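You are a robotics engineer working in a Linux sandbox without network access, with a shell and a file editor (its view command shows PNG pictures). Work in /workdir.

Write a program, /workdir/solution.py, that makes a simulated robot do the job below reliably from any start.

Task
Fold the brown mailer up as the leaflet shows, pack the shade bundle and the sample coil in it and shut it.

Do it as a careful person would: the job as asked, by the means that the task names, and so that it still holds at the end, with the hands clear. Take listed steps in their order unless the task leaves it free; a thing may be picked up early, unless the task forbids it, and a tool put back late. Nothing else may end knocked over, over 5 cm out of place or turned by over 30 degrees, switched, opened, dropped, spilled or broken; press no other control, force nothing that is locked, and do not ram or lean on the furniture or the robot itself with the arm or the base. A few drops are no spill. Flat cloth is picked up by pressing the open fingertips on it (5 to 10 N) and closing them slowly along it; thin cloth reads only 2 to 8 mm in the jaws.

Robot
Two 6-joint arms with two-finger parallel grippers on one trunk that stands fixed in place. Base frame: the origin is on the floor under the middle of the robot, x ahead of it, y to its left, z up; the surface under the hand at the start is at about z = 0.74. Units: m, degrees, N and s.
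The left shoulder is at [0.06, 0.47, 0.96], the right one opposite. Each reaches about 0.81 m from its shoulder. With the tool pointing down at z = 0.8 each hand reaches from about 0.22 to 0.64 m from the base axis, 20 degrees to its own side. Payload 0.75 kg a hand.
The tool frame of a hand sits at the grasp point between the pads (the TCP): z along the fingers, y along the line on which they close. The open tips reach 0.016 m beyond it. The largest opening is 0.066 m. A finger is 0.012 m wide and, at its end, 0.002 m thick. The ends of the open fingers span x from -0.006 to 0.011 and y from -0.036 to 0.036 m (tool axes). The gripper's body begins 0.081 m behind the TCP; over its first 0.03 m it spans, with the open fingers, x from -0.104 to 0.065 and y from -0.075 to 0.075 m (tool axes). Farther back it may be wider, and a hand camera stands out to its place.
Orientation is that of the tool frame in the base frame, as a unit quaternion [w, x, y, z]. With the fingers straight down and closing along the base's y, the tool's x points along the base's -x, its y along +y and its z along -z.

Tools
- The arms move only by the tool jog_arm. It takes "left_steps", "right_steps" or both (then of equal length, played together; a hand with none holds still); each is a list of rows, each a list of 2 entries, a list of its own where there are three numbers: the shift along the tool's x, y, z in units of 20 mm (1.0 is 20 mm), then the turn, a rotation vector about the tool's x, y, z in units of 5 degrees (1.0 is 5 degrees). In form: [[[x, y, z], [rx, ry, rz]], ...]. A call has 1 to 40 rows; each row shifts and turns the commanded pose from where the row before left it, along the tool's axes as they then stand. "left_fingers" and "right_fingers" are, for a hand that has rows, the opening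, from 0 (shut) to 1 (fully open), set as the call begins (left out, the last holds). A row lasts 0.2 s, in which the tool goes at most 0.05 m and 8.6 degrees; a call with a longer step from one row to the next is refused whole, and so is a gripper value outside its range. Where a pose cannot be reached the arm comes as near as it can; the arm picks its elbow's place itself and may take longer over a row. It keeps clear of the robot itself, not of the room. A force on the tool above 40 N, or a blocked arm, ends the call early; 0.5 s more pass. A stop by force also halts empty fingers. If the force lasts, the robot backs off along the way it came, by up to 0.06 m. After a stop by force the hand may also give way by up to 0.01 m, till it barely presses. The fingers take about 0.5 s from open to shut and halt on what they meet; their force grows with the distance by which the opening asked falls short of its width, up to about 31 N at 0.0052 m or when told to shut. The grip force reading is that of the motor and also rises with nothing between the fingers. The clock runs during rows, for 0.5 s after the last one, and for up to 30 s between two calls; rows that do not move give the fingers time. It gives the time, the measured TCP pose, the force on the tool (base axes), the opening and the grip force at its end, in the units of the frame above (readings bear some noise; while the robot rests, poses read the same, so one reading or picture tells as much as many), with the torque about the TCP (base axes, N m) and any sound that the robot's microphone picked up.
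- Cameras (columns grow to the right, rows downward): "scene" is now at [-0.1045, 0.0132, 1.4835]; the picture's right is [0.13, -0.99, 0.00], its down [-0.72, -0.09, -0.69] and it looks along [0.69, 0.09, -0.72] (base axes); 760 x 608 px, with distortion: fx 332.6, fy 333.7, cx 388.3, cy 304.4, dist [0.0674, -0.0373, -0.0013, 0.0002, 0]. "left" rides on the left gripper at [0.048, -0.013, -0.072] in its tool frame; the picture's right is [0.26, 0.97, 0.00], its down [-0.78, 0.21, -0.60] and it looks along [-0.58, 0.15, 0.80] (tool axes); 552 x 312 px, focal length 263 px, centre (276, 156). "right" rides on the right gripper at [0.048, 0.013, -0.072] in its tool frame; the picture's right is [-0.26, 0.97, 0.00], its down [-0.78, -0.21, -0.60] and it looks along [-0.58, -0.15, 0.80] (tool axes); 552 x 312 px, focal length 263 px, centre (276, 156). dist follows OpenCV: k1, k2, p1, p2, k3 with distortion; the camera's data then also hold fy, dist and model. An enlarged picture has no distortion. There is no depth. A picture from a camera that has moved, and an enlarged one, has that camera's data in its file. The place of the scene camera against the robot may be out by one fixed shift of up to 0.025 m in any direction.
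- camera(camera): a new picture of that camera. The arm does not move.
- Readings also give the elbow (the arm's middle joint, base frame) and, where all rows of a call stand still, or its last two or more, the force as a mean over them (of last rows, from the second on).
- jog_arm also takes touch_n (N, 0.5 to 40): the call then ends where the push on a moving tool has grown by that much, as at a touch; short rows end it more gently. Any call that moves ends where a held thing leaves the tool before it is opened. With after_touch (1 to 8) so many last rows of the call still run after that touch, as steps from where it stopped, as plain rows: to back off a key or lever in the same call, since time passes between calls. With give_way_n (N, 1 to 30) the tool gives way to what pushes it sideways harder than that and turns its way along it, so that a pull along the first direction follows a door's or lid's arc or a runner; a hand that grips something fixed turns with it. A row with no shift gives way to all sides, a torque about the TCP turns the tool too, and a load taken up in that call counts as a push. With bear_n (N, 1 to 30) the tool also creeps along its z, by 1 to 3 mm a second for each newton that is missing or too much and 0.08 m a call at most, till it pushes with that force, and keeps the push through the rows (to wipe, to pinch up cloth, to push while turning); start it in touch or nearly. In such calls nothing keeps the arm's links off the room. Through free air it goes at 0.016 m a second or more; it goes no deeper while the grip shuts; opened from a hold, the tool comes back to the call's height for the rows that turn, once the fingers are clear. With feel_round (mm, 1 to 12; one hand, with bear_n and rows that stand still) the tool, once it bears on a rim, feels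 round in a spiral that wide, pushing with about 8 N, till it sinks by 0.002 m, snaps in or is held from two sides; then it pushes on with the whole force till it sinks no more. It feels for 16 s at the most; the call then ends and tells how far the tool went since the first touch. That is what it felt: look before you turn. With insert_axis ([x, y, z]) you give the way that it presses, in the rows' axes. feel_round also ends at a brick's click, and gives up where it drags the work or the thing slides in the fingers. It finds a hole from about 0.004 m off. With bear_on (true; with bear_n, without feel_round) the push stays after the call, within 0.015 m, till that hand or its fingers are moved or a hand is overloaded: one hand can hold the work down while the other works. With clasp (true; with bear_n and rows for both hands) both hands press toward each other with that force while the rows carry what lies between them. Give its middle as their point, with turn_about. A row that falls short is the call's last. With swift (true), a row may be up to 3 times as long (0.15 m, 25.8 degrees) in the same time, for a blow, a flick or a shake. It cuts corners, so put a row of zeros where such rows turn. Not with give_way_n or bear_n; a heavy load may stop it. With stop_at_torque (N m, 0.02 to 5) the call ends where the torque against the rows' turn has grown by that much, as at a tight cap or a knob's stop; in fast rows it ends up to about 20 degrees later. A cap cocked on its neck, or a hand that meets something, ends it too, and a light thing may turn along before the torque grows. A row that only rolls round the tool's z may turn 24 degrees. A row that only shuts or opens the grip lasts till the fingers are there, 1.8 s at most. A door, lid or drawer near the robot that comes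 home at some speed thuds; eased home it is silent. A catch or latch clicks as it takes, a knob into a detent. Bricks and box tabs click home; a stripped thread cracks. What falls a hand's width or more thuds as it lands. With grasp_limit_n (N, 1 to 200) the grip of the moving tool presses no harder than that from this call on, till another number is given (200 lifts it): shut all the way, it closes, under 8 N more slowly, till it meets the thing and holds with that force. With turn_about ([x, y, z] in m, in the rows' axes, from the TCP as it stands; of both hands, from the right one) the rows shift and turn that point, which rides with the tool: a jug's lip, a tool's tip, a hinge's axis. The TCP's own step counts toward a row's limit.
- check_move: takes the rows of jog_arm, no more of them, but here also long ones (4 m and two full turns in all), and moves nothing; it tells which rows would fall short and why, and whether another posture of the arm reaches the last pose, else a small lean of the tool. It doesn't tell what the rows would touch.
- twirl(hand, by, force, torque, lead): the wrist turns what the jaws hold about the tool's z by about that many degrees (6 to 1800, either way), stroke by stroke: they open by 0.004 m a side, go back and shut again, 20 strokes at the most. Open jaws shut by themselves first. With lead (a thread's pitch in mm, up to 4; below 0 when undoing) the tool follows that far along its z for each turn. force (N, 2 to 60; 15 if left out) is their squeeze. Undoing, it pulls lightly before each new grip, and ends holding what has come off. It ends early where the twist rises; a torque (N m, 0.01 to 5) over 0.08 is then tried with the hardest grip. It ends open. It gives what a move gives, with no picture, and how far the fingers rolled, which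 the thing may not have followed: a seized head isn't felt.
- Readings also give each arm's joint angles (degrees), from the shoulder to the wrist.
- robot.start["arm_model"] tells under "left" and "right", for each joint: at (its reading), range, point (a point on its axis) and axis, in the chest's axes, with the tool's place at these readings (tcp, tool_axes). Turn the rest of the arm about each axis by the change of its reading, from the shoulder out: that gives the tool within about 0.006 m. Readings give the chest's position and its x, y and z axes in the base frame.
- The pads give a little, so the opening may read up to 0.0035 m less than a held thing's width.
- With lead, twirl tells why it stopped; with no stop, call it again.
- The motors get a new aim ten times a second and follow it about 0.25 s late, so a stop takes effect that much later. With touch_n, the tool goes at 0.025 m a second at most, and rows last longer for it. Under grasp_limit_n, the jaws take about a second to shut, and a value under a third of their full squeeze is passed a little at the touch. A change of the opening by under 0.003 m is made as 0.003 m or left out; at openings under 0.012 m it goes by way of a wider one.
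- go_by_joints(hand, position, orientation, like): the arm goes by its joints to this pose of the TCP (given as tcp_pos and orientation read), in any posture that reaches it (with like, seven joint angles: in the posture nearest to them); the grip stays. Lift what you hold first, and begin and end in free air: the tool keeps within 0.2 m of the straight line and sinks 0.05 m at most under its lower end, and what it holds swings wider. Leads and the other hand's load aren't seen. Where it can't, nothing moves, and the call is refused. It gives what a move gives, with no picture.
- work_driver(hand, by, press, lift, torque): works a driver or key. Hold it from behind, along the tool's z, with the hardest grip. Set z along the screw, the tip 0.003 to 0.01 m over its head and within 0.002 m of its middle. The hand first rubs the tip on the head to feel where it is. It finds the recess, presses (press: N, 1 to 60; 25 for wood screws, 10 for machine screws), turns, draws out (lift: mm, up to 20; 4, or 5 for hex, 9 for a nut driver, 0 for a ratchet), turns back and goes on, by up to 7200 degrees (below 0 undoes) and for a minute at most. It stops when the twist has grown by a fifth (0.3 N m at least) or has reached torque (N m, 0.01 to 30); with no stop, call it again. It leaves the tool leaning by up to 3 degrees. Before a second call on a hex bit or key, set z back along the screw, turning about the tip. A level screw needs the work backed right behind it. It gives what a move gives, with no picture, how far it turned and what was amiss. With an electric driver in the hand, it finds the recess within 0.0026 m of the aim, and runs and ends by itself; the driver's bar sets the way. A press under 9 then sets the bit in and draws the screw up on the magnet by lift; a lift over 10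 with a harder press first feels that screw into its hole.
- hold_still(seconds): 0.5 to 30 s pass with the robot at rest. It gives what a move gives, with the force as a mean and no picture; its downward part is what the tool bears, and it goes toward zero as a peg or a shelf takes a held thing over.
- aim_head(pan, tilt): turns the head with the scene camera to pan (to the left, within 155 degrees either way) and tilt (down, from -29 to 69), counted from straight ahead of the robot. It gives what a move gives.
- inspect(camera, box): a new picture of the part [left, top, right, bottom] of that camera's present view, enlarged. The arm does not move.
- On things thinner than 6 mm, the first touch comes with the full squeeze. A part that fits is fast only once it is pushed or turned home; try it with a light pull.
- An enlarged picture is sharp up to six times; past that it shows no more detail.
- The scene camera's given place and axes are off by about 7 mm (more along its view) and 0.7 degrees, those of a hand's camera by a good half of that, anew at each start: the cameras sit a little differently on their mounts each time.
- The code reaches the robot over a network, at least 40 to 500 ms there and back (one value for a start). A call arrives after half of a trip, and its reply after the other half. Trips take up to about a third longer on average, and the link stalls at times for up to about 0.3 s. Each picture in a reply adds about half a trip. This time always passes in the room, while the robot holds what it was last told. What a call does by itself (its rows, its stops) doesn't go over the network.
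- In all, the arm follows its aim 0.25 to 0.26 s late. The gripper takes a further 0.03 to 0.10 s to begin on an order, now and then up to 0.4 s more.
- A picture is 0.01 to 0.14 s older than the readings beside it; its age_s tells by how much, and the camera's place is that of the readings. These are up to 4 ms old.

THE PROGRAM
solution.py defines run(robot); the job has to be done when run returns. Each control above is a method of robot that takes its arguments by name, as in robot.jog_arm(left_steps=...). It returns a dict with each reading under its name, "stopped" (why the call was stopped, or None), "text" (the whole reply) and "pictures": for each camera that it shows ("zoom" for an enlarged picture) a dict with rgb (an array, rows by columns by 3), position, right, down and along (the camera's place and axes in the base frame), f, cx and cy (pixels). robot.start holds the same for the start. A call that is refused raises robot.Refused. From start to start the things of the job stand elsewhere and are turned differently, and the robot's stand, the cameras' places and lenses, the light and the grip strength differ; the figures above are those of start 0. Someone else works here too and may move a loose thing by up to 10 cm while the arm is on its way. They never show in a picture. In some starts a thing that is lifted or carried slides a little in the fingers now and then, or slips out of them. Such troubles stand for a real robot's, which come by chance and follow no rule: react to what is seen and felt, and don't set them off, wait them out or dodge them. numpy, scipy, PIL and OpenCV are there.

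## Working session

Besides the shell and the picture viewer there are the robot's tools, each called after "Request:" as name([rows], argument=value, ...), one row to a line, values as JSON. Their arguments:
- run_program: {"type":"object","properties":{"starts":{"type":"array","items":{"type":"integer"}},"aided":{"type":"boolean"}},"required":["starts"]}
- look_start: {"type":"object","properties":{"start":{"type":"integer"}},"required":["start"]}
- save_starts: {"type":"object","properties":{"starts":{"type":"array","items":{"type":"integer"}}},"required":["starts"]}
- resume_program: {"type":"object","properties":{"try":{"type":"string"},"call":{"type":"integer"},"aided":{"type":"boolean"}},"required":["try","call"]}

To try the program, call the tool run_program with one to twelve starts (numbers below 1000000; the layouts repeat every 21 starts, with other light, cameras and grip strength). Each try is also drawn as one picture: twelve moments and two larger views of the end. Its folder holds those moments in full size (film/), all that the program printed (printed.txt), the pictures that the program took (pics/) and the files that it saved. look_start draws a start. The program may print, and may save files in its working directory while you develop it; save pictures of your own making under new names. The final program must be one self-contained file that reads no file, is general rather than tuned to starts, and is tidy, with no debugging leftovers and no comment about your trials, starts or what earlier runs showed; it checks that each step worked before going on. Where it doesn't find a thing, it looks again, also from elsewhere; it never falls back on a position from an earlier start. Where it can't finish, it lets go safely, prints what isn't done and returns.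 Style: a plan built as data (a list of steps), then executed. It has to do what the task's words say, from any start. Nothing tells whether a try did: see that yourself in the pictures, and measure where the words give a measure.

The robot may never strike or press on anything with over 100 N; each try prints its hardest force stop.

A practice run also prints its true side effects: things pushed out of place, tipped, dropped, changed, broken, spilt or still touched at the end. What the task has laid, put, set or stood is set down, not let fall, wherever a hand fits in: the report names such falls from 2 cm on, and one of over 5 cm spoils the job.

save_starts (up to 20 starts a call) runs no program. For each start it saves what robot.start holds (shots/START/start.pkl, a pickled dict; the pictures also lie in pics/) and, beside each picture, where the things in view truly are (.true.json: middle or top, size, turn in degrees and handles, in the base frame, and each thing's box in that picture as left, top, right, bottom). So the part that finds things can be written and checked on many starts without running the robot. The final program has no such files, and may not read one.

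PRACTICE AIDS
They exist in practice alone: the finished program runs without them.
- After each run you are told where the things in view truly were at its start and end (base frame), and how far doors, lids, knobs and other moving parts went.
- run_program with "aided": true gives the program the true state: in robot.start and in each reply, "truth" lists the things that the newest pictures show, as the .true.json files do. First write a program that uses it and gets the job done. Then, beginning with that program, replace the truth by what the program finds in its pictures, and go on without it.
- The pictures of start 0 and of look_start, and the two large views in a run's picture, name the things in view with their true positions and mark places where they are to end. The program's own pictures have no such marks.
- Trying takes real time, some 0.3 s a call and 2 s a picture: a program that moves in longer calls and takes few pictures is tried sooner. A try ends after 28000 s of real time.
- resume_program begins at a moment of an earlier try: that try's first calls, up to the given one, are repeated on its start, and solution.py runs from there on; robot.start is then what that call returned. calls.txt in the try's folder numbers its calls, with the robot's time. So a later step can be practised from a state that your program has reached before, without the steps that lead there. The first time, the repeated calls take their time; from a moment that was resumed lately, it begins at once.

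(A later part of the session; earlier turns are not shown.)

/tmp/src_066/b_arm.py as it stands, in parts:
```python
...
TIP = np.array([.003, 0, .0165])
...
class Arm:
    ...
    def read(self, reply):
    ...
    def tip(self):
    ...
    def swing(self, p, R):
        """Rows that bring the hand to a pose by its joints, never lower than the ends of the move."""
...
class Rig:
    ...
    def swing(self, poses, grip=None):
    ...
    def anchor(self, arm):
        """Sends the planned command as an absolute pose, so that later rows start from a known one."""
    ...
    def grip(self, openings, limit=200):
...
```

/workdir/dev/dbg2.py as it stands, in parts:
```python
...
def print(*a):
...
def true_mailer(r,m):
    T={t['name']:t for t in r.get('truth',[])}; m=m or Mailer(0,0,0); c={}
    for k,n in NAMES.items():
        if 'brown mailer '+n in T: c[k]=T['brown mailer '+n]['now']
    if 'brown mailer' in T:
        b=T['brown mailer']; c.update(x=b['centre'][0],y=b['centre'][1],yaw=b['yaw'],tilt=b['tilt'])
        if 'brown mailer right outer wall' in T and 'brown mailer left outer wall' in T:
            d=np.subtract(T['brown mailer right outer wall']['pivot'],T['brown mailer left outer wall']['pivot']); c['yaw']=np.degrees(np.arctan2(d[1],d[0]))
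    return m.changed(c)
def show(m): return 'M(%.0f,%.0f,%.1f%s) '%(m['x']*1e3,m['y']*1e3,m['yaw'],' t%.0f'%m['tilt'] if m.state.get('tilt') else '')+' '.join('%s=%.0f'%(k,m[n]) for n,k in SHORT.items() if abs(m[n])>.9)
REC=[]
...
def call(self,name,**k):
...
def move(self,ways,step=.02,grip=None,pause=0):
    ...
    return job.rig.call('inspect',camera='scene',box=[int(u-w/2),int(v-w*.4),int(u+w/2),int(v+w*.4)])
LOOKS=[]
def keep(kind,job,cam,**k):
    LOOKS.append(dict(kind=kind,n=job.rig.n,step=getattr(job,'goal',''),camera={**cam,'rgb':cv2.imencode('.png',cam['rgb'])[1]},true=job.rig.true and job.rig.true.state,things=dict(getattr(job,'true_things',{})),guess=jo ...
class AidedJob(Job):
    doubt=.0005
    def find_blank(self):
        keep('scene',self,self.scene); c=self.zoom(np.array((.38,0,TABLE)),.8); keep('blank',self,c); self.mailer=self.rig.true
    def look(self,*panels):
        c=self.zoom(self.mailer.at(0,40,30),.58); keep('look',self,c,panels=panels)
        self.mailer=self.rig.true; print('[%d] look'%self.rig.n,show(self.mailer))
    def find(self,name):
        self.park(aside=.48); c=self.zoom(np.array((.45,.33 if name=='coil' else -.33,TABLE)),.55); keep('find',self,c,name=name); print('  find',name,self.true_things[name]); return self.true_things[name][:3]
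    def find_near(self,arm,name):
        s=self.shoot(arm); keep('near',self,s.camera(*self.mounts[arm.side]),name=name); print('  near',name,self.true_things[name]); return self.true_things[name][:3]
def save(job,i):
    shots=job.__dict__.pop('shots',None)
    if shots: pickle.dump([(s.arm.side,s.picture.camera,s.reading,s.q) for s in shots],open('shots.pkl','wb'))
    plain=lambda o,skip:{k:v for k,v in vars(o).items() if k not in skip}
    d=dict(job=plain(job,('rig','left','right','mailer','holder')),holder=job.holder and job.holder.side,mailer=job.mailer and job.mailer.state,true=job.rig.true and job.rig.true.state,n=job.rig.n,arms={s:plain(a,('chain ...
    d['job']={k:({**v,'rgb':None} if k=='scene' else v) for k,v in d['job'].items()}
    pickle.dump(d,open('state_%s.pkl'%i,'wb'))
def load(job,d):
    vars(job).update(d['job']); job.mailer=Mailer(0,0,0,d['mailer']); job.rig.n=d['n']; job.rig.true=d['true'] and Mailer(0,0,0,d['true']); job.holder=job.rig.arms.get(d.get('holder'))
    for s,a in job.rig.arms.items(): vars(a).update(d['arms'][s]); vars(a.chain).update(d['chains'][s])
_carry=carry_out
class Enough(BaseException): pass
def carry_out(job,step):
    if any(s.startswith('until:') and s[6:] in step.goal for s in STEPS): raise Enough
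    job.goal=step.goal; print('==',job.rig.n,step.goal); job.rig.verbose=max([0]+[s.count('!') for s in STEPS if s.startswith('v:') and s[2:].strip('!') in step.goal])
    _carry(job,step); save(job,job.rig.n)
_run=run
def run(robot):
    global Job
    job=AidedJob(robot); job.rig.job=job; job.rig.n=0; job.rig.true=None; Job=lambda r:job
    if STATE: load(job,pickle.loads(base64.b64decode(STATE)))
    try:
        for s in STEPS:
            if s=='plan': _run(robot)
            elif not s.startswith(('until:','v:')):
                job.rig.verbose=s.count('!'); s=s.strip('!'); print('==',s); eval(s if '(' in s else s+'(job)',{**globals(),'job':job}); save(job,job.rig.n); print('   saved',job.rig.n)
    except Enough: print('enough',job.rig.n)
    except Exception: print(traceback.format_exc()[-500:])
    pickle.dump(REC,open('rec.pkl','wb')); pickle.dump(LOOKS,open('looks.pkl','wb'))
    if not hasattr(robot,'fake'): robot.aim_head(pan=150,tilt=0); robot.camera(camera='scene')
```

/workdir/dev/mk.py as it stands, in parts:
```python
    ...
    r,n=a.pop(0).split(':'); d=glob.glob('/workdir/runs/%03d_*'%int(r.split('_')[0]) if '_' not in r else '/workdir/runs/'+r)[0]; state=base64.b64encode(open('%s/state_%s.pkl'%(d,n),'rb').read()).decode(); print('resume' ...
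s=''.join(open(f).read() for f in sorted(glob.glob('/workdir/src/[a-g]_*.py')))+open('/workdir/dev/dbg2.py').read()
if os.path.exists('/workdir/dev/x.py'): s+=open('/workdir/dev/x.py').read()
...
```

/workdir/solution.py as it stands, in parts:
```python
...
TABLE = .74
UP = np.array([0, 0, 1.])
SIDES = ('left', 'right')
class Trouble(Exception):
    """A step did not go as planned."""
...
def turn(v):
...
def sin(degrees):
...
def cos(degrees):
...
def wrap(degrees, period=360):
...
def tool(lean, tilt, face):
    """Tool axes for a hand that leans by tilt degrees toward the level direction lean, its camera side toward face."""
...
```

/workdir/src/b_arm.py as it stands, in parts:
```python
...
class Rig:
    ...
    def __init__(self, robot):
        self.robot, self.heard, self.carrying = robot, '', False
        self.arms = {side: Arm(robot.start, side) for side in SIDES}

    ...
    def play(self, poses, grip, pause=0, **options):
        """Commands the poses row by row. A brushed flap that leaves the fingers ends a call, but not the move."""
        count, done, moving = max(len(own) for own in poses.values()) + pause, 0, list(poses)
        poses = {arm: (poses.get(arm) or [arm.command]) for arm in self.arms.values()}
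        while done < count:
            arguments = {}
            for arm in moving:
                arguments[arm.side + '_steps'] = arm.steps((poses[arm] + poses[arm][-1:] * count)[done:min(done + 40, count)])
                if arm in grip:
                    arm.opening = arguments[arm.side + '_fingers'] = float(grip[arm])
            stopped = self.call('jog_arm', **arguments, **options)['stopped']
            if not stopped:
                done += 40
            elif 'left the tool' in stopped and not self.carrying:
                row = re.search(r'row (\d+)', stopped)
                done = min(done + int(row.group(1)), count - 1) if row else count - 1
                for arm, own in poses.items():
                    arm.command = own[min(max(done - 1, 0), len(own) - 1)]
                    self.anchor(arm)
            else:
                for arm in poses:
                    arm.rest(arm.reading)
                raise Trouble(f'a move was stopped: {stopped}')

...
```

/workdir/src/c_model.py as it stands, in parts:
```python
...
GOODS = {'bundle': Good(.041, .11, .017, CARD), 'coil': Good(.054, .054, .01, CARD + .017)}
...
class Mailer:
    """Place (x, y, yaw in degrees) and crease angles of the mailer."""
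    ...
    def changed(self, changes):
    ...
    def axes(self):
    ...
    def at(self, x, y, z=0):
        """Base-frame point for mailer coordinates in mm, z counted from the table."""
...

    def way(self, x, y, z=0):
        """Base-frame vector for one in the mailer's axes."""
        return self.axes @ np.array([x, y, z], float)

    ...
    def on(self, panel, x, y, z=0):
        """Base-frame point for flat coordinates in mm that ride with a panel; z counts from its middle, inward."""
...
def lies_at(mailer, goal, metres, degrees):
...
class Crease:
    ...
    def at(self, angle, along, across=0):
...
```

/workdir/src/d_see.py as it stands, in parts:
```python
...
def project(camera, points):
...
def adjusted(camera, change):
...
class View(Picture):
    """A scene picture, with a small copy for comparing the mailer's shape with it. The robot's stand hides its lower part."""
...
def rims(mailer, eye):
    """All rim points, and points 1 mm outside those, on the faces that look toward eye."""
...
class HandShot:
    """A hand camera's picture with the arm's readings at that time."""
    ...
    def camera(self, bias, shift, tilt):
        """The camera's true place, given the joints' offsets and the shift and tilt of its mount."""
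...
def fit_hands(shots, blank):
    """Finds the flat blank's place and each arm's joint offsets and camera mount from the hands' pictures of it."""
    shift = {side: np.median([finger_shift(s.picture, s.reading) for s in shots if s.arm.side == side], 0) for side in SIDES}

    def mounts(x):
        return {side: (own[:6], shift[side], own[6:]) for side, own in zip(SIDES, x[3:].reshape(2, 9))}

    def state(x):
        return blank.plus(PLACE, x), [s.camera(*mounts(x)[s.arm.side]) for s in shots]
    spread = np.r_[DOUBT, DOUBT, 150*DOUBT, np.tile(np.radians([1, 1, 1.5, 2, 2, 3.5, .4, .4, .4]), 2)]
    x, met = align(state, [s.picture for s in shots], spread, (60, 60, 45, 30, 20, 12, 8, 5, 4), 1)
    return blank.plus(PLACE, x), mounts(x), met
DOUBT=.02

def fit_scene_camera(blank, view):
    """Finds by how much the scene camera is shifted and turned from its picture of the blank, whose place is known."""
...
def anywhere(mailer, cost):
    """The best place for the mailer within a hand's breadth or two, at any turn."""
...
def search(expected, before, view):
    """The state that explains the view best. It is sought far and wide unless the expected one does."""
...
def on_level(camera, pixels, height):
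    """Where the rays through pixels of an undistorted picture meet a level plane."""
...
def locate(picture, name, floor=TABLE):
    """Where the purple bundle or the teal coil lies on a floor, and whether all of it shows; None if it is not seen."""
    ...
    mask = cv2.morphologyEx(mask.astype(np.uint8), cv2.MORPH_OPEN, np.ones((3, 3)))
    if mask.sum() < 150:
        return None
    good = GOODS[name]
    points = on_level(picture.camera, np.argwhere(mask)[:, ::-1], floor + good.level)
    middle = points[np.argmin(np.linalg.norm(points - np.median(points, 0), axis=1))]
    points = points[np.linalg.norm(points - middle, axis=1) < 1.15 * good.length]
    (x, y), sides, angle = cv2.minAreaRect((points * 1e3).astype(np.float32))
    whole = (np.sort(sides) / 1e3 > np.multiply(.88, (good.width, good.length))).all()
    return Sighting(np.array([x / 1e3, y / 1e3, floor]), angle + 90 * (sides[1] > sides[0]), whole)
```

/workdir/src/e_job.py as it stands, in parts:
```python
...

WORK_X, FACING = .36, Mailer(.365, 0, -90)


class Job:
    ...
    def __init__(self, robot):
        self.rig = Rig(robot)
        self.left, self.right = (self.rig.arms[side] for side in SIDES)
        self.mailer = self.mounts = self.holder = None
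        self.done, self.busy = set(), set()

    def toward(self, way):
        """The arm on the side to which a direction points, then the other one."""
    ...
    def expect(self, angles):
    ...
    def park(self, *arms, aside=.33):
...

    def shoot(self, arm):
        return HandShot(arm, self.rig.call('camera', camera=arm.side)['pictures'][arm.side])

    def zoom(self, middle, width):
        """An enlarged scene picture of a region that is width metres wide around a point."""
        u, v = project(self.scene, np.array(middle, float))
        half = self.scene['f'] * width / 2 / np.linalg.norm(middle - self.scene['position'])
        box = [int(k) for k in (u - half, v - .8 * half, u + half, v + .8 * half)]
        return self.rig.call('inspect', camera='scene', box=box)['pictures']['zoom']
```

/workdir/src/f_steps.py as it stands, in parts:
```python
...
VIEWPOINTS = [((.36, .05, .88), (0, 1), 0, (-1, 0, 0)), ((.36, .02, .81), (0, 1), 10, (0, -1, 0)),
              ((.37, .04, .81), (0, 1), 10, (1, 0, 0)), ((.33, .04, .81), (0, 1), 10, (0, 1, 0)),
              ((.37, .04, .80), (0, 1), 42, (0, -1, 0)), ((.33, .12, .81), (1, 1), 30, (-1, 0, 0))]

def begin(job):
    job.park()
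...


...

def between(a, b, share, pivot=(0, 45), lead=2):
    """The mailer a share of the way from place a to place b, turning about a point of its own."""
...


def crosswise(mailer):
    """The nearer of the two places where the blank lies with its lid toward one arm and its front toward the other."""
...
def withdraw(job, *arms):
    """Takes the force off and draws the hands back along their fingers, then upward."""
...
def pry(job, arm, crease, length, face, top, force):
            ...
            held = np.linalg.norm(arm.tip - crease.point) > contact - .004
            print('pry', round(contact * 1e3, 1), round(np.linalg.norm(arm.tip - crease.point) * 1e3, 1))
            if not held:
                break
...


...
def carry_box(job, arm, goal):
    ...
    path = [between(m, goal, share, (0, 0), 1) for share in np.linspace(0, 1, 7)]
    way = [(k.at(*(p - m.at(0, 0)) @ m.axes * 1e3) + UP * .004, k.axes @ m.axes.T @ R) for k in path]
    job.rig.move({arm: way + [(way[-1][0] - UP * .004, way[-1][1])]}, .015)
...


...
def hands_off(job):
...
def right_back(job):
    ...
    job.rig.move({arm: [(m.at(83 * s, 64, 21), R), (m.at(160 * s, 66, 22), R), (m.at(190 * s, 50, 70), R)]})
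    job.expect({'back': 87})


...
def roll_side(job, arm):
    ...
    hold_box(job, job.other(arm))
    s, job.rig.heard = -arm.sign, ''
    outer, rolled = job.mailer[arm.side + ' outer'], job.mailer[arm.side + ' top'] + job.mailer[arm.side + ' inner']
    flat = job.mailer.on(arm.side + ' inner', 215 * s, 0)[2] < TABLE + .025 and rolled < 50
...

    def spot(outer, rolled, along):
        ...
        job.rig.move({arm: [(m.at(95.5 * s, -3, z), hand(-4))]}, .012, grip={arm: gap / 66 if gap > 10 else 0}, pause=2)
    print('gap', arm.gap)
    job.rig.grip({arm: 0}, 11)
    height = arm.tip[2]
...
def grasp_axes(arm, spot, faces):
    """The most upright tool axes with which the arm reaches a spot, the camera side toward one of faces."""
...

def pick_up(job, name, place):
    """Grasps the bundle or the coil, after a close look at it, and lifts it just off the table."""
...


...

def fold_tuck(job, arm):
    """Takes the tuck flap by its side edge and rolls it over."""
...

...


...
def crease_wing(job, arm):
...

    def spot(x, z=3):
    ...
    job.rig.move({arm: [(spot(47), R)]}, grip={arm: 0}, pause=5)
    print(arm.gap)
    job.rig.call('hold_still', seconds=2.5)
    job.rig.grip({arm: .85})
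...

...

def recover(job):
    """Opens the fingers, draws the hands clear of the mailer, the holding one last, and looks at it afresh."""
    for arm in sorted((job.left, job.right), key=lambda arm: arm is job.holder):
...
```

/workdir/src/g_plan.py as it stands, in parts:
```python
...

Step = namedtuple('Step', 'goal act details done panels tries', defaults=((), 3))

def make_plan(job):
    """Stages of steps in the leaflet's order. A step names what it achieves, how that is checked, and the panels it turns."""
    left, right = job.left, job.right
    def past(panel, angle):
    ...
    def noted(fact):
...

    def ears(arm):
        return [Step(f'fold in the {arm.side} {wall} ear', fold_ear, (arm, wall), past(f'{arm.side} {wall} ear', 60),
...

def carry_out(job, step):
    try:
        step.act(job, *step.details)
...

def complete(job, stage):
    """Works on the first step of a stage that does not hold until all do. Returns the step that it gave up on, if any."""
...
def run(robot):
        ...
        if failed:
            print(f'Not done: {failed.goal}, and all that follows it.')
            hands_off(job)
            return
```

View /tmp/m.png

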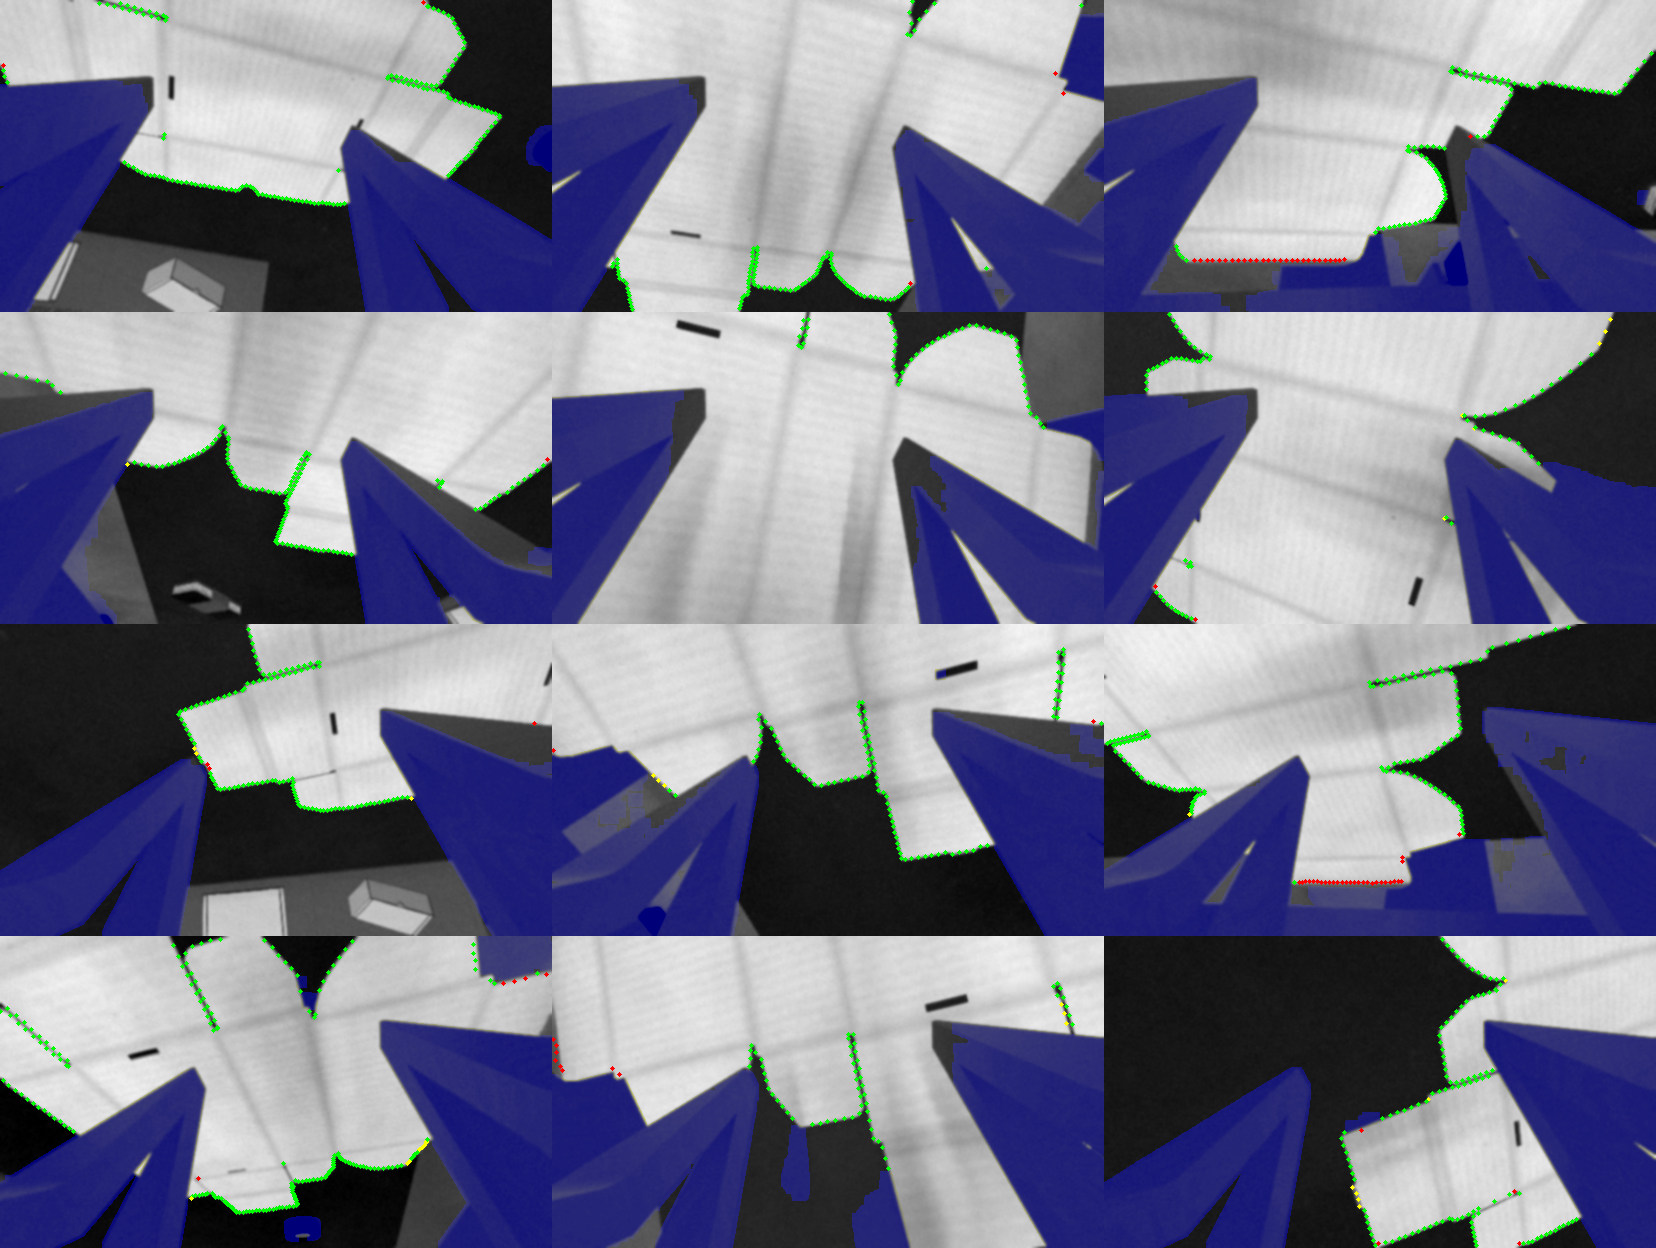

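```bash
cd /workdir && python3 - <<'E'
s=open('src/d_see.py').read()
s=s.replace("np.r_[DOUBT, DOUBT, 150*DOUBT,","np.r_[.02, .02, 3,").replace("DOUBT=.02\n","\n")
s=s.replace('''    if mask.sum() < 150:
        return None
    good = GOODS[name]
    points = on_level(picture.camera, np.argwhere(mask)[:, ::-1], floor + good.level)
''','''    good = GOODS[name]
    points = on_level(picture.camera, np.argwhere(mask)[:, ::-1], floor + good.level)
    points = points[(np.abs(points - [.45, 0]) < [.32, .65]).all(1)]
    if len(points) < 120:
        return None
''')
open('src/d_see.py','w').write(s)

s=open('src/e_job.py').read()
s=s.replace('''        self.mailer = self.mounts = self.holder = None
        self.done, self.busy = set(), set()
''','''        self.mailer = self.seen = self.holder = None
        self.scene, self.scene_error, self.mounts = None, np.zeros(6), None
        self.done, self.packed = set(), set()
''')
s=s.replace("WORK_X, FACING = .36, Mailer(.365, 0, -90)\n","WORK_X, FACING = .36, Mailer(.365, 0, -90)\nSURE = .62\n")
s=s[:s.index("    def shoot(")]+'''    def shoot(self, arm):
        return HandShot(arm, self.rig.call('camera', camera=arm.side)['pictures'][arm.side])

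    def hand_picture(self, arm):
        shot = self.shoot(arm)
        shot.picture.camera = shot.camera(*self.mounts[arm.side])
        return shot.picture

    def zoom(self, middle, width):
        """An enlarged scene picture of a region that is width metres wide around a point."""
        size = np.array(self.scene['rgb'].shape[1::-1])
        half = np.minimum(self.scene['f'] * width / 2 / np.linalg.norm(middle - self.scene['position']) * np.array([1, .8]), size / 2)
        centre = np.clip(project(adjusted(self.scene, self.scene_error), np.array(middle)), half, size - half)
        reply = self.rig.call('inspect', camera='scene', box=[int(k) for k in (*(centre - half), *(centre + half))])
        return View(adjusted(reply['pictures']['zoom'], self.scene_error))

    def look(self):
        """Measures the mailer's place and angles, and notes which goods lie in it."""
        aim = self.mailer
        for width in (.58, .85, .58):
            view = self.zoom(aim.at(0, 40, 30), width)
            found, met = refine(search(self.mailer, self.seen, view), view)
            if met > SURE and np.linalg.norm(found.at(0, 40) - aim.at(0, 40)) < .06:
                self.mailer = self.seen = found
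                sightings = {name: locate(view, name, TABLE + good.floor) for name, good in GOODS.items()}
                self.packed = {name for name, seen in sightings.items() if seen and (np.abs(found.local(seen.spot)) < 60).all()}
                return
            aim = found if met > SURE else aim
            self.park(aside=.48)
        raise Trouble('the mailer is not recognised')

    def find(self, name):
        """Seeks a good with the head's camera and the hands' cameras, from two stances of the arms."""
        for aside in (.48, .2):
            self.park(aside=aside)
            for take in (partial(self.zoom, (.42, 0, TABLE), 1.25), *(partial(self.hand_picture, arm) for arm in (self.left, self.right))):
                seen = locate(take(), name)
                if seen:
                    return seen
        raise Trouble(f'the {name} is nowhere to be seen')


'''
open('src/e_job.py','w').write(s)

s=open('src/c_model.py').read()
s=s.replace('''    def way(self, x, y, z=0):
        """Base-frame vector for one in the mailer's axes."""''','''    def local(self, point):
        return (point - self.at(0, 0)) @ self.axes * 1e3

    def way(self, x, y, z=0):
        """Base-frame vector for one in the mailer's axes."""''')
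open('src/c_model.py','w').write(s)

s=open('src/b_arm.py').read()
s=s.replace("self.robot, self.heard, self.carrying = robot, '', False","self.robot, self.heard, self.carrier = robot, '', None").replace("not self.carrying:","not self.carrier:")
open('src/b_arm.py','w').write(s)

s=open('src/f_steps.py').read()
a=s.index("def begin"); b=s.index("def between")
s=s[:a]+'''def sight_blank(job):
    view = job.zoom((.38, 0, TABLE), .8)
    blank = anywhere(Mailer(.42, 0, 0), view.misfit)
    return blank if fit_scene_camera(blank, view)[1] > SURE else None


def find_blank(job):
    job.park()
    for arm in (job.left, job.right):
        job.rig.anchor(arm)
    for pan, tilt in ((0, 55), (15, 50), (-15, 50)):
        job.rig.call('aim_head', pan=pan, tilt=tilt)
        job.scene = job.rig.call('camera', camera='scene')['pictures']['scene']
        job.mailer = sight_blank(job)
        if job.mailer:
            return


def calibrate(job):
    """Uses the flat blank as a target to find the errors of both arms and of all three cameras."""
    shots, before = [], job.mailer
    for arm in (job.left, job.right):
        mirror = np.array([1, arm.sign, 1])
        for place, lean, tilt, face in VIEWPOINTS:
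            job.rig.swing({arm: (place * mirror, tool(lean * mirror[:2], tilt, face * mirror))}, {arm: 1})
            job.rig.grip({arm: 1})
            shots.append(job.shoot(arm))
        job.park(arm)
    job.mailer = sight_blank(job)
    if not (job.mailer and lies_at(job.mailer, before, .007, 2.5)):
        raise Trouble('the blank has moved')
    blank, mounts, hands_met = fit_hands(shots, before)
    error, scene_met = fit_scene_camera(blank, job.zoom(before.at(0, 60), .62))
    if min(hands_met, scene_met) < .75:
        raise Trouble('the pictures do not agree')
    job.mailer, job.seen, job.mounts, job.scene_error = blank, blank, mounts, error
    for arm in (job.left, job.right):
        arm.planned = arm.planned + mounts[arm.side][0] - arm.bias
        arm.bias = mounts[arm.side][0]


'''+s[b:]
s=s.replace("            print('pry', round(contact * 1e3, 1), round(np.linalg.norm(arm.tip - crease.point) * 1e3, 1))\n","").replace("    print('gap', arm.gap)\n","").replace("    print(arm.gap)\n","")
s=s.replace("k.at(*(p - m.at(0, 0)) @ m.axes * 1e3)","k.at(*m.local(p))")
s=s.replace("""    job.expect({'back': 87})""","""    job.done.add('nudged')
    job.expect({'back': max(m['back'], 87)})""")
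s=s.replace("""    s, job.rig.heard = -arm.sign, ''
""","""    job.done.discard('nudged')
    s, job.rig.heard = -arm.sign, ''
""")
a=s.index("def pick_up"); b=s.index("def fold_tuck")
s=s[:a]+'''def pick_up(job, name, seen):
    """Grasps the bundle or the coil, after a close look at it, and lifts it just off the table."""
    arm = job.toward(seen.spot)[0]
    for _ in range(4):
        aimed, way = seen, np.array([cos(seen.yaw), sin(seen.yaw), 0])
        R, arm.point = grasp_axes(arm, seen.spot + UP * .007, (way, -way) if name == 'bundle' else ((0, -arm.sign, 0), (-1, 0, 0))), TIP
        job.rig.swing({arm: (seen.spot + UP * .107 + R[:, 0] * .03, R)}, {arm: 1})
        seen = locate(job.hand_picture(arm), name)
        if not seen or seen.whole and np.linalg.norm(seen.spot - aimed.spot) < .025 and abs(wrap(seen.yaw - aimed.yaw, 180)) < 180:
            break
    if not (seen and seen.whole):
        raise Trouble(f'the {name} is not where it was seen')
    if name == 'bundle':
        R = turn(UP * np.radians(wrap(seen.yaw - aimed.yaw, 180))) @ R
    job.rig.move({arm: [(seen.spot + UP * .037, R), (seen.spot + UP * .007, R)]}, .015)
    job.rig.grip({arm: 0}, 14)
    job.rig.carrier = arm
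    job.rig.move({arm: [(seen.spot + UP * .019, R)]})
    if abs(arm.gap + .002 - GOODS[name].width) > .005:
        raise Trouble(f'the {name} is not between the fingers')
    return arm


def set_down(job, arm, floor, R):
    job.rig.move({arm: [(floor + UP * .015, R)]})
    job.rig.move({arm: [(floor + UP * .007, R, -2 * UP)]}, .005)
    job.rig.carrier = None
    job.rig.grip({arm: min(1, (arm.gap + .006) / .066)})


def room_at(mailer, places):
    """How far each place is from where the blank and the hands will sweep."""
    swept = np.vstack([rims(between(mailer, crosswise(mailer), share), UP * 2)[0][::3, :2] for share in np.linspace(0, 1, 13)])
    offset = np.abs(places - [WORK_X, 0])
    return np.min([np.linalg.norm(places[:, None] - swept, axis=2).min(1) - .01, np.linalg.norm(offset, axis=1) - .26,
                   np.max(offset - [.09, .39], 1)], 0)


def make_room(job, name):
    """Notes that a good lies out of the way, or else moves it to the nearest place that does."""
    seen = job.find(name)
    places = np.array([seen.spot[:2]] + [(x, np.copysign(y, seen.spot[1])) for x in np.arange(.48, .57, .01) for y in np.arange(.28, .41, .01)])
    room = room_at(job.mailer, places) - GOODS[name].length / 2 - .004
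    if room[0] > min(0, room.max() - .015):
        job.done.add('room for ' + name)
        return
    floor = np.r_[places[np.argmax(np.minimum(room, .02) - .02 * np.linalg.norm(places - places[0], axis=1))], TABLE]
    arm = pick_up(job, name, seen)
    R = arm.aim[1]
    set_down(job, arm, floor, R)
    job.rig.move({arm: [(floor + UP * .067, R)]})


def pack(job, name):
    hands_off(job)
    arm, m = pick_up(job, name, job.find(name)), job.mailer
    R = tool(m.way(0, -1), 4, m.way(arm.sign, 0))
    job.rig.swing({arm: (m.at(-260 * arm.sign, -20, 22), R)})
    job.rig.move({arm: [(m.at(-190 * arm.sign, -15, 24), R), (m.at(-180 * arm.sign, -15, 86), R), (m.at(0, -5, 86), R), (m.at(0, 1, 75), R)]})
    set_down(job, arm, m.at(0, 1) + UP * GOODS[name].floor, R)
    job.rig.move({arm: [(m.at(0, 0, 75), R), (m.at(0, -25, 130), R), (m.at(-200 * arm.sign, -40, 150), R)]})


'''+s[b:]
s=s.replace(" and abs(wrap(seen.yaw - aimed.yaw, 180)) < 180:",":")
s=s[:s.index("\ndef recover")]+'''def lower_load(job):
    """Lowers what a hand still carries until it rests on something."""
    arm, job.rig.carrier = job.rig.carrier, None
    p, R = arm.aim
    while arm.gap > .012 and p[2] > TABLE + .011 and arm.tip[2] < p[2] + .004:
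        p = p - UP * .004
        job.rig.move({arm: [(p, R)]})


def recover(job):
    """Opens the fingers and draws the hands clear of the mailer, the holding one last."""
    if job.rig.carrier:
        lower_load(job)
    for arm in sorted((job.left, job.right), key=lambda arm: arm is job.holder):
        if arm.aim[0][2] < TABLE + .22:
            job.rig.move({arm: [arm.aim]}, grip={arm: np.clip(arm.gap / .066 + .25, 0, 1)}, pause=2)
            withdraw(job, arm)
        job.rig.anchor(arm)
    job.holder = None
    review(job)


def review(job):
    job.park()
    if job.mounts:
        job.look()


'''
open('src/f_steps.py','w').write(s)

s=open('src/g_plan.py').read()
s=s.replace("Step = namedtuple('Step', 'goal act details done panels tries', defaults=((), 3))","Step = namedtuple('Step', 'goal act details done tries', defaults=(4,))")
s=s.replace("A step names what it achieves, how that is checked, and the panels it turns.","A step names its goal, the act that achieves it, and how that is checked.")
a=s.index("    def ears(arm)"); b=s.index("def complete")
s=s[:a]+'''    def upright():
        return job.mailer['back'] > (82 if 'nudged' in job.done else 87.5) or job.mailer['right outer'] > 80

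    def ears(arm):
        return [Step(f'fold in the {arm.side} {wall} ear', fold_ear, (arm, wall), past(f'{arm.side} {wall} ear', 60))
                for wall in ('front', 'back')]

    def side_wall(arm):
        return [Step(f'roll the {arm.side} side wall over', roll_side, (arm,), partial(rolled, arm), 6),
                Step(f'lock the {arm.side} side wall', seat_side, (arm,), noted(f'locked {arm.side}'))]

    def wing(arm):
        name = arm.side + ' wing'
        return [Step(f'fold the {name}', fold_wing, (arm,), past(name, 50)),
                Step(f'crease the {name}', crease_wing, (arm,), past(name, 87))]

    def packing(name):
        return Step(f'pack the {name}', pack, (name,), lambda: name in job.packed)
    face = Step('turn the mailer to face the robot', face_robot, (), lambda: job.holder or lies_at(job.mailer, FACING, .04, 12))
    return [
        [Step('find the blank', find_blank, (), lambda: job.mailer),
         Step('calibrate the arms', calibrate, (), lambda: job.mounts)],
        [*(Step(f'move the {name} out of the way', make_room, (name,), noted('room for ' + name), 6) for name in GOODS),
         Step('lay the blank crosswise', slide_blank, (),
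              lambda: job.mailer['front'] > 30 or lies_at(job.mailer, crosswise(job.mailer), .012, 6), 10),
         Step('fold up the front wall', raise_front, (), past('front', 55)),
         Step('lift the back wall', lift_back, (), past('back', 30)),
         Step('fold up the back wall', raise_back, (), past('back', 78))],
        [face, *ears(left), *ears(right), Step('set the back wall upright', right_back, (), upright, 8),
         *side_wall(right), *side_wall(left)],
        [face, *map(packing, GOODS)],
        [face, Step('fold the tuck flap', fold_tuck, (right,), past('tuck', 50)), *wing(right), *wing(left)],
        [Step('shut the lid', shut_lid, (left,), past('lid', 86))]]


def carry_out(job, step):
    """Does a step and looks at the outcome. Tells whether the robot is still able to go on."""
    try:
        step.act(job, *step.details)
        review(job)
        return True
    except Trouble as trouble:
        print(f'Could not {step.goal}: {trouble}')
    for _ in range(3):
        try:
            recover(job)
            return True
        except Trouble as trouble:
            print(f'Could not recover: {trouble}')
    return False


'''+s[b:]
s=s.replace('''        carry_out(job, step)
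''','''        if not carry_out(job, step):
            return step
''')
s=s.replace('''            print(f'Not done: {failed.goal}, and all that follows it.')
            hands_off(job)
''','''            print(f'Not done: {failed.goal}, and all that follows it.')
            carry_out(job, Step('let go of the mailer', hands_off, (), None))
''')
open('src/g_plan.py','w').write(s)

s=open('dev/dbg2.py').read()
s=s.replace("    return m.changed(c)\n","""    if GAUGE and 'x' in c:
        mine,true=GAUGE; p=mine.at(*true.local(np.array([c['x'],c['y'],TABLE]))); c.update(x=p[0],y=p[1],yaw=c['yaw']+wrap(mine['yaw']-true['yaw']))
    return m.changed(c)
GAUGE=[]
""")
a=s.index("LOOKS=[]"); b=s.index("def save(")
s=s[:a]+'''LOOKS=[]
def keep(kind,job,cam,**k):
    LOOKS.append(dict(kind=kind,n=job.rig.n,step=getattr(job,'goal',''),camera={**cam,'rgb':cv2.imencode('.jpg',cam['rgb'],[1,97])[1]},true=job.rig.true and job.rig.true.state,things=dict(getattr(job,'true_things',{})),guess=job.mailer and job.mailer.state,before=job.seen and job.seen.state,**k))
def differs(m,t):
    d=t.local(m.at(0,0)); return 'e(%.1f %.1f %.1f) '%(d[0],d[1],wrap(m['yaw']-t['yaw']))+' '.join('%s~%.0f'%(k,m[n]) for n,k in SHORT.items() if abs(m[n]-t[n])>(2.5 if n=='back' else 4 if n=='lid' else 22 if 'ear' in n else 8))
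_refine=refine
def refine(m,view):
    r=_refine(m,view); JOB.met=r[1]; keep('look',JOB,view.camera,found=r[0].state,met=r[1])
    if r[1]<=SURE: print('   !! poor look %.2f'%r[1],show(r[0]))
    return r
_fit_hands=fit_hands
def fit_hands(shots,blank):
    JOB.shots=shots; r=_fit_hands(shots,blank); t=JOB.rig.true; print('   cal %.2f'%r[2],t and differs(r[0],t),[np.degrees(r[1][s][0]) for s in SIDES])
    if t: GAUGE[:]=r[0],t
    return r
_locate=locate
def locate(picture,name,floor=TABLE):
    r=_locate(picture,name,floor)
    if floor==TABLE:
        keep('find' if isinstance(picture,View) else 'near',JOB,picture.camera,name=name); t=getattr(JOB,'true_things',{}).get(name)
        print('   see',name,r and (r.spot[:2]*1e3,round(r.yaw),bool(r.whole)),t and np.array(t[:3])*[1e3,1e3,1])
    return r
class AidedJob(Job):
    def look(self):
        Job0.look(self); t=self.rig.true
        print('[%d] look %.2f'%(self.rig.n,self.met),*((differs(self.mailer,t),show(t)) if t else (show(self.mailer),)),*sorted(self.packed))
Job0=Job
'''+s[b:]
s=s.replace("('rig','left','right','mailer','holder'))","('rig','left','right','mailer','holder','seen')),gauge=[g.state for g in GAUGE]")
s=s.replace("{k:({**v,'rgb':None} if k=='scene' else v)","{k:({**v,'rgb':None} if k=='scene' and v else v)")
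s=s.replace("job.mailer=Mailer(0,0,0,d['mailer']);","job.mailer=job.seen=Mailer(0,0,0,d['mailer']); GAUGE[:]=[Mailer(0,0,0,g) for g in d.get('gauge',[])]; job.scene['rgb']=np.zeros((608,760,3),np.uint8);")
s=s.replace("    _carry(job,step); save(job,job.rig.n)","    r=_carry(job,step); save(job,job.rig.n); return r")
s=s.replace("    global Job\n    job=AidedJob(robot);","    global Job,JOB\n    JOB=job=AidedJob(robot);")
s=s.replace("pickle.dump(REC,open('rec.pkl','wb')); ","")
open('dev/dbg2.py','w').write(s)
E
cat dev/x.py | head -30; : > dev/x.py; python3 dev/mk.py plan; python3 -m pyflakes solution.py 2>/dev/null | head; python3 -c "import ast;ast.parse(open('solution.py').read())"; du -sh runs; df -h . | tail -1
```

```text
def tipzoom(job,arm,w=70):
    c=job.rig.call('camera',camera=arm.side)['pictures'][arm.side]; p,R=arm.reading; u,v=project(c,(p+R@arm.point)[None])[0]
    job.rig.call('inspect',camera=arm.side,box=[int(u-w/2),int(v-w*.4),int(u+w/2),int(v+w*.4)])
def look(job): job.look()
def park(job): job.park()

def overfold(job):
    m = job.mailer
    holder, worker = job.toward(m.way(0, 1))
    near = -25 * holder.sign
    press(job, holder, m.at(near, 40, 3), tool(m.way(0, 1), 42, m.way(0, -1)), m.way(0, -5, -22))
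    crease = Crease(m.at(near, -51.5,1.4), m.way(0, -1))
    R = tool(crease.out, 35, m.way(near, 0))
    worker.point = TIP
    job.rig.swing({worker:(crease.at(60,110),R)},{worker:0})
    job.rig.move({worker: [(crease.at(55, 48), R)]})
    def down(top,f): return [(crease.at(90, 45,-2), R, crease.way(90, 0, 2)), (crease.at(115, 47,-2), R, crease.way(115, 0, 6)), (crease.at(top, 48, -2), R, crease.way(top, 0, f))]
    up=[(crease.at(115, 47), R), (crease.at(62, 48,-5), R)]
    job.rig.move({worker: down(137,10)}, .01, pause=2); job.rig.move({worker: up},pause=3)
    job.rig.move({worker: down(137,10)}, .01, pause=2); job.rig.call('hold_still',seconds=30); job.rig.move({worker:[]} if 0 else {worker:[(*worker.aim,worker.push)]}); job.rig.move({worker: up},pause=3)
    job.rig.call('hold_still',seconds=30); job.rig.move({worker:[worker.aim]})
    job.rig.move({worker: (down(137,10)+up)*5},.02,pause=3)
    job.rig.call('hold_still',seconds=30); job.rig.move({worker:[worker.aim]})

def rb_test(job):
    m = job.mailer
    worker, holder = job.toward(m.way(0, 1))
    crease = Crease(m.at(0, 51.5, 1.4), m.way(0, 1))
    press(job, holder, m.at(0, -17, 3), tool(-crease.out, 22, crease.out), m.way(0, 5, -22), m.way(0, .025))
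    R = tool(crease.out, 44, -crease.out)
1.4G	runs
/dev/vda        252G  2.8G   79G   4% /
```

Request:
run_program(starts=[20,21], aided=true)

```text
start 20: the program ran to its end; ended at 987 s after 387 calls; force stops 0; side effects: none; picture: runs/088_start20/film.png
truly, at the start (base frame, m): brown mailer middle [0.437, 0.093, 0.741], turned 116.0 degrees; shade bundle middle [0.542, -0.272, 0.748], turned 63.0 degrees; brown mailer inside top [0.433, 0.091, 0.743], turned 116.0 degrees; sample coil middle [0.589, 0.289, 0.749], turned 139.0 degrees; brown mailer left lid wing middle [0.337, -0.07, 0.741], turned to 0.0 degrees (shut 90.0, open 0.0); brown mailer right inner wall middle [0.355, 0.262, 0.741], turned to 0.0 degrees (shut 90.0, open 0.0); brown mailer right wall top middle [0.369, 0.233, 0.741], turned to 0.0 degrees (shut 90.0, open 0.0); brown mailer right outer wall middle [0.383, 0.204, 0.741], turned to -0.0 degrees (shut 90.0, open 0.0); brown mailer left back ear middle [0.414, -0.043, 0.741], turned to 0.0 degrees (shut 90.0, open 0.0); brown mailer right front ear middle [0.459, 0.229, 0.741], turned to -0.0 degrees (shut 90.0, open 0.0); brown mailer lid middle [0.292, 0.023, 0.741], turned to -0.0 degrees (shut 90.0, open 0.0); brown mailer tuck flap middle [0.224, -0.01, 0.741], turned to -0.0 degrees (shut 90.0, open 0.0); brown mailer right back ear middle [0.316, 0.159, 0.741], turned to 0.0 degrees (shut 90.0, open 0.0); brown mailer back wall middle [0.364, 0.057, 0.741], turned to -0.0 degrees (shut 90.0, open 0.0); brown mailer left outer wall middle [0.49, -0.018, 0.741], turned to -0.0 degrees (shut 90.0, open 0.0); brown mailer left wall top middle [0.505, -0.048, 0.741], turned to -0.0 degrees (shut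 90.0, open 0.0)
truly, at the end (base frame, m): brown mailer middle [0.36, 0.006, 0.741], turned -88.0 degrees; sample coil middle [0.359, 0.008, 0.769], turned -130.0 degrees; brown mailer left wall top middle [0.357, 0.096, 0.801], turned to 87.8 degrees (shut 90.0, open 0.0); brown mailer right wall top middle [0.362, -0.084, 0.8], turned to 94.8 degrees (shut 90.0, open 0.0); brown mailer left outer wall middle [0.357, 0.1, 0.771], turned to 89.5 degrees (shut 90.0, open 0.0); brown mailer right outer wall middle [0.362, -0.087, 0.771], turned to 89.6 degrees (shut 90.0, open 0.0); brown mailer left front ear middle [0.328, 0.095, 0.77], turned to 89.4 degrees (shut 90.0, open 0.0); brown mailer right front ear middle [0.333, -0.085, 0.77], turned to 89.4 degrees (shut 90.0, open 0.0); brown mailer left inner wall middle [0.357, 0.093, 0.772], turned to 91.5 degrees (shut 90.0, open 0.0); brown mailer right inner wall middle [0.362, -0.08, 0.771], turned to 84.4 degrees (shut 90.0, open 0.0); brown mailer left lid wing middle [0.359, 0.085, 0.777], turned to 99.3 degrees (shut 90.0, open 0.0); brown mailer right lid wing middle [0.363, -0.072, 0.777], turned to 99.2 degrees (shut 90.0, open 0.0); brown mailer lid middle [0.36, 0.006, 0.798], turned to 91.4 degrees (shut 90.0, open 0.0); brown mailer front wall middle [0.308, 0.005, 0.771], turned to 89.1 degrees (shut 90.0, open 0.0); brown mailer tuck flap middle [0.311, 0.005, 0.77], turned to 88.2 degrees (shut 90.0, open 0.0); brown mailer back wall middle [0.41, 0.008, 0.771], turned to 91.3 degrees (shut 90.0, open 0.0)
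truly, parts that move: brown mailer left lid wing turns from 90 (shut) to 0 (open) degrees: 0 at the start, -1 to 172 on the way, 99.3 at the end; brown mailer right inner wall turns from 90 (shut) to 0 (open) degrees: 0 at the start, 0 to 112.4 on the way, 84.4 at the end; brown mailer right wall top turns from 90 (shut) to 0 (open) degrees: 0 at the start, -0.1 to 99 on the way, 94.8 at the end; brown mailer right outer wall turns from 90 (shut) to 0 (open) degrees: -0 at the start, -0.3 to 90.4 on the way, 89.6 at the end; brown mailer left back ear turns from 90 (shut) to 0 (open) degrees: 0 at the start, -67 to 159.3 on the way, 89.5 at the end; brown mailer right front ear turns from 90 (shut) to 0 (open) degrees: -0 at the start, -19 to 154.1 on the way, 89.4 at the end; brown mailer lid turns from 90 (shut) to 0 (open) degrees: -0 at the start, -73.4 to 91.4 on the way, 91.4 at the end; brown mailer tuck flap turns from 90 (shut) to 0 (open) degrees: -0 at the start, -0 to 118.7 on the way, 88.2 at the end

start 21: the program ran to its end; ended at 990 s after 396 calls; force stops 0; side effects: none; picture: runs/088_start21/film.png
truly, at the start (base frame, m): brown mailer middle [0.385, -0.103, 0.741], turned -122.0 degrees; shade bundle middle [0.428, -0.404, 0.748], turned -104.0 degrees; brown mailer inside top [0.388, -0.105, 0.743], turned -122.0 degrees; sample coil middle [0.318, 0.335, 0.749], turned 111.0 degrees; brown mailer left front ear middle [0.377, 0.035, 0.741], turned to -0.0 degrees (shut 90.0, open 0.0); brown mailer left outer wall middle [0.45, 0.002, 0.741], turned to -0.0 degrees (shut 90.0, open 0.0); brown mailer front wall middle [0.317, -0.06, 0.741], turned to 0.0 degrees (shut 90.0, open 0.0); brown mailer left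 wall top middle [0.468, 0.029, 0.741], turned to -0.0 degrees (shut 90.0, open 0.0); brown mailer right outer wall middle [0.319, -0.207, 0.741], turned to -0.0 degrees (shut 90.0, open 0.0); brown mailer right wall top middle [0.302, -0.234, 0.741], turned to -0.0 degrees (shut 90.0, open 0.0); brown mailer right back ear middle [0.392, -0.24, 0.741], turned to 0.0 degrees (shut 90.0, open 0.0); brown mailer left inner wall middle [0.485, 0.056, 0.741], turned to -0.0 degrees (shut 90.0, open 0.0); brown mailer right inner wall middle [0.285, -0.262, 0.741], turned to -0.0 degrees (shut 90.0, open 0.0); brown mailer right front ear middle [0.258, -0.155, 0.741], turned to -0.0 degrees (shut 90.0, open 0.0); brown mailer back wall middle [0.454, -0.146, 0.741], turned to -0.0 degrees (shut 90.0, open 0.0); brown mailer right lid wing middle [0.466, -0.276, 0.741], turned to 0.0 degrees (shut 90.0, open 0.0)
truly, at the end (base frame, m): brown mailer middle [0.354, -0.008, 0.741], turned -91.0 degrees; sample coil middle [0.355, -0.006, 0.769], turned -158.0 degrees; brown mailer right wall top middle [0.353, -0.098, 0.8], turned to 94.1 degrees (shut 90.0, open 0.0); brown mailer left wall top middle [0.356, 0.082, 0.801], turned to 87.9 degrees (shut 90.0, open 0.0); brown mailer right outer wall middle [0.353, -0.102, 0.771], turned to 89.6 degrees (shut 90.0, open 0.0); brown mailer left outer wall middle [0.356, 0.085, 0.771], turned to 89.5 degrees (shut 90.0, open 0.0); brown mailer right front ear middle [0.324, -0.098, 0.77], turned to 89.4 degrees (shut 90.0, open 0.0); brown mailer left front ear middle [0.326, 0.082, 0.77], turned to 89.4 degrees (shut 90.0, open 0.0); brown mailer right inner wall middle [0.353, -0.094, 0.771], turned to 85.2 degrees (shut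 90.0, open 0.0); brown mailer left inner wall middle [0.355, 0.078, 0.772], turned to 91.4 degrees (shut 90.0, open 0.0); brown mailer right lid wing middle [0.354, -0.087, 0.777], turned to 99.3 degrees (shut 90.0, open 0.0); brown mailer left lid wing middle [0.357, 0.071, 0.777], turned to 99.0 degrees (shut 90.0, open 0.0); brown mailer lid middle [0.355, -0.008, 0.798], turned to 91.5 degrees (shut 90.0, open 0.0); brown mailer front wall middle [0.302, -0.007, 0.771], turned to 89.3 degrees (shut 90.0, open 0.0); brown mailer tuck flap middle [0.305, -0.007, 0.77], turned to 88.1 degrees (shut 90.0, open 0.0); brown mailer back wall middle [0.405, -0.009, 0.771], turned to 91.2 degrees (shut 90.0, open 0.0)
truly, parts that move: brown mailer left front ear turns from 90 (shut) to 0 (open) degrees: -0 at the start, -27.9 to 154.2 on the way, 89.4 at the end; brown mailer left outer wall turns from 90 (shut) to 0 (open) degrees: -0 at the start, -0 to 90.4 on the way, 89.5 at the end; brown mailer front wall turns from 90 (shut) to 0 (open) degrees: 0 at the start, 0 to 146.9 on the way, 89.3 at the end; brown mailer left wall top turns from 90 (shut) to 0 (open) degrees: -0 at the start, -0 to 99.3 on the way, 87.9 at the end; brown mailer right outer wall turns from 90 (shut) to 0 (open) degrees: -0 at the start, -0 to 90.4 on the way, 89.6 at the end; brown mailer right wall top turns from 90 (shut) to 0 (open) degrees: -0 at the start, -0 to 98.9 on the way, 94.1 at the end; brown mailer right back ear turns from 90 (shut) to 0 (open) degrees: 0 at the start, -71.6 to 160.4 on the way, 89.5 at the end; brown mailer left inner wall turns from 90 (shut) to 0 (open) degrees: -0 at the start, -0 to 111.3 on the way, 91.4 at the end
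```

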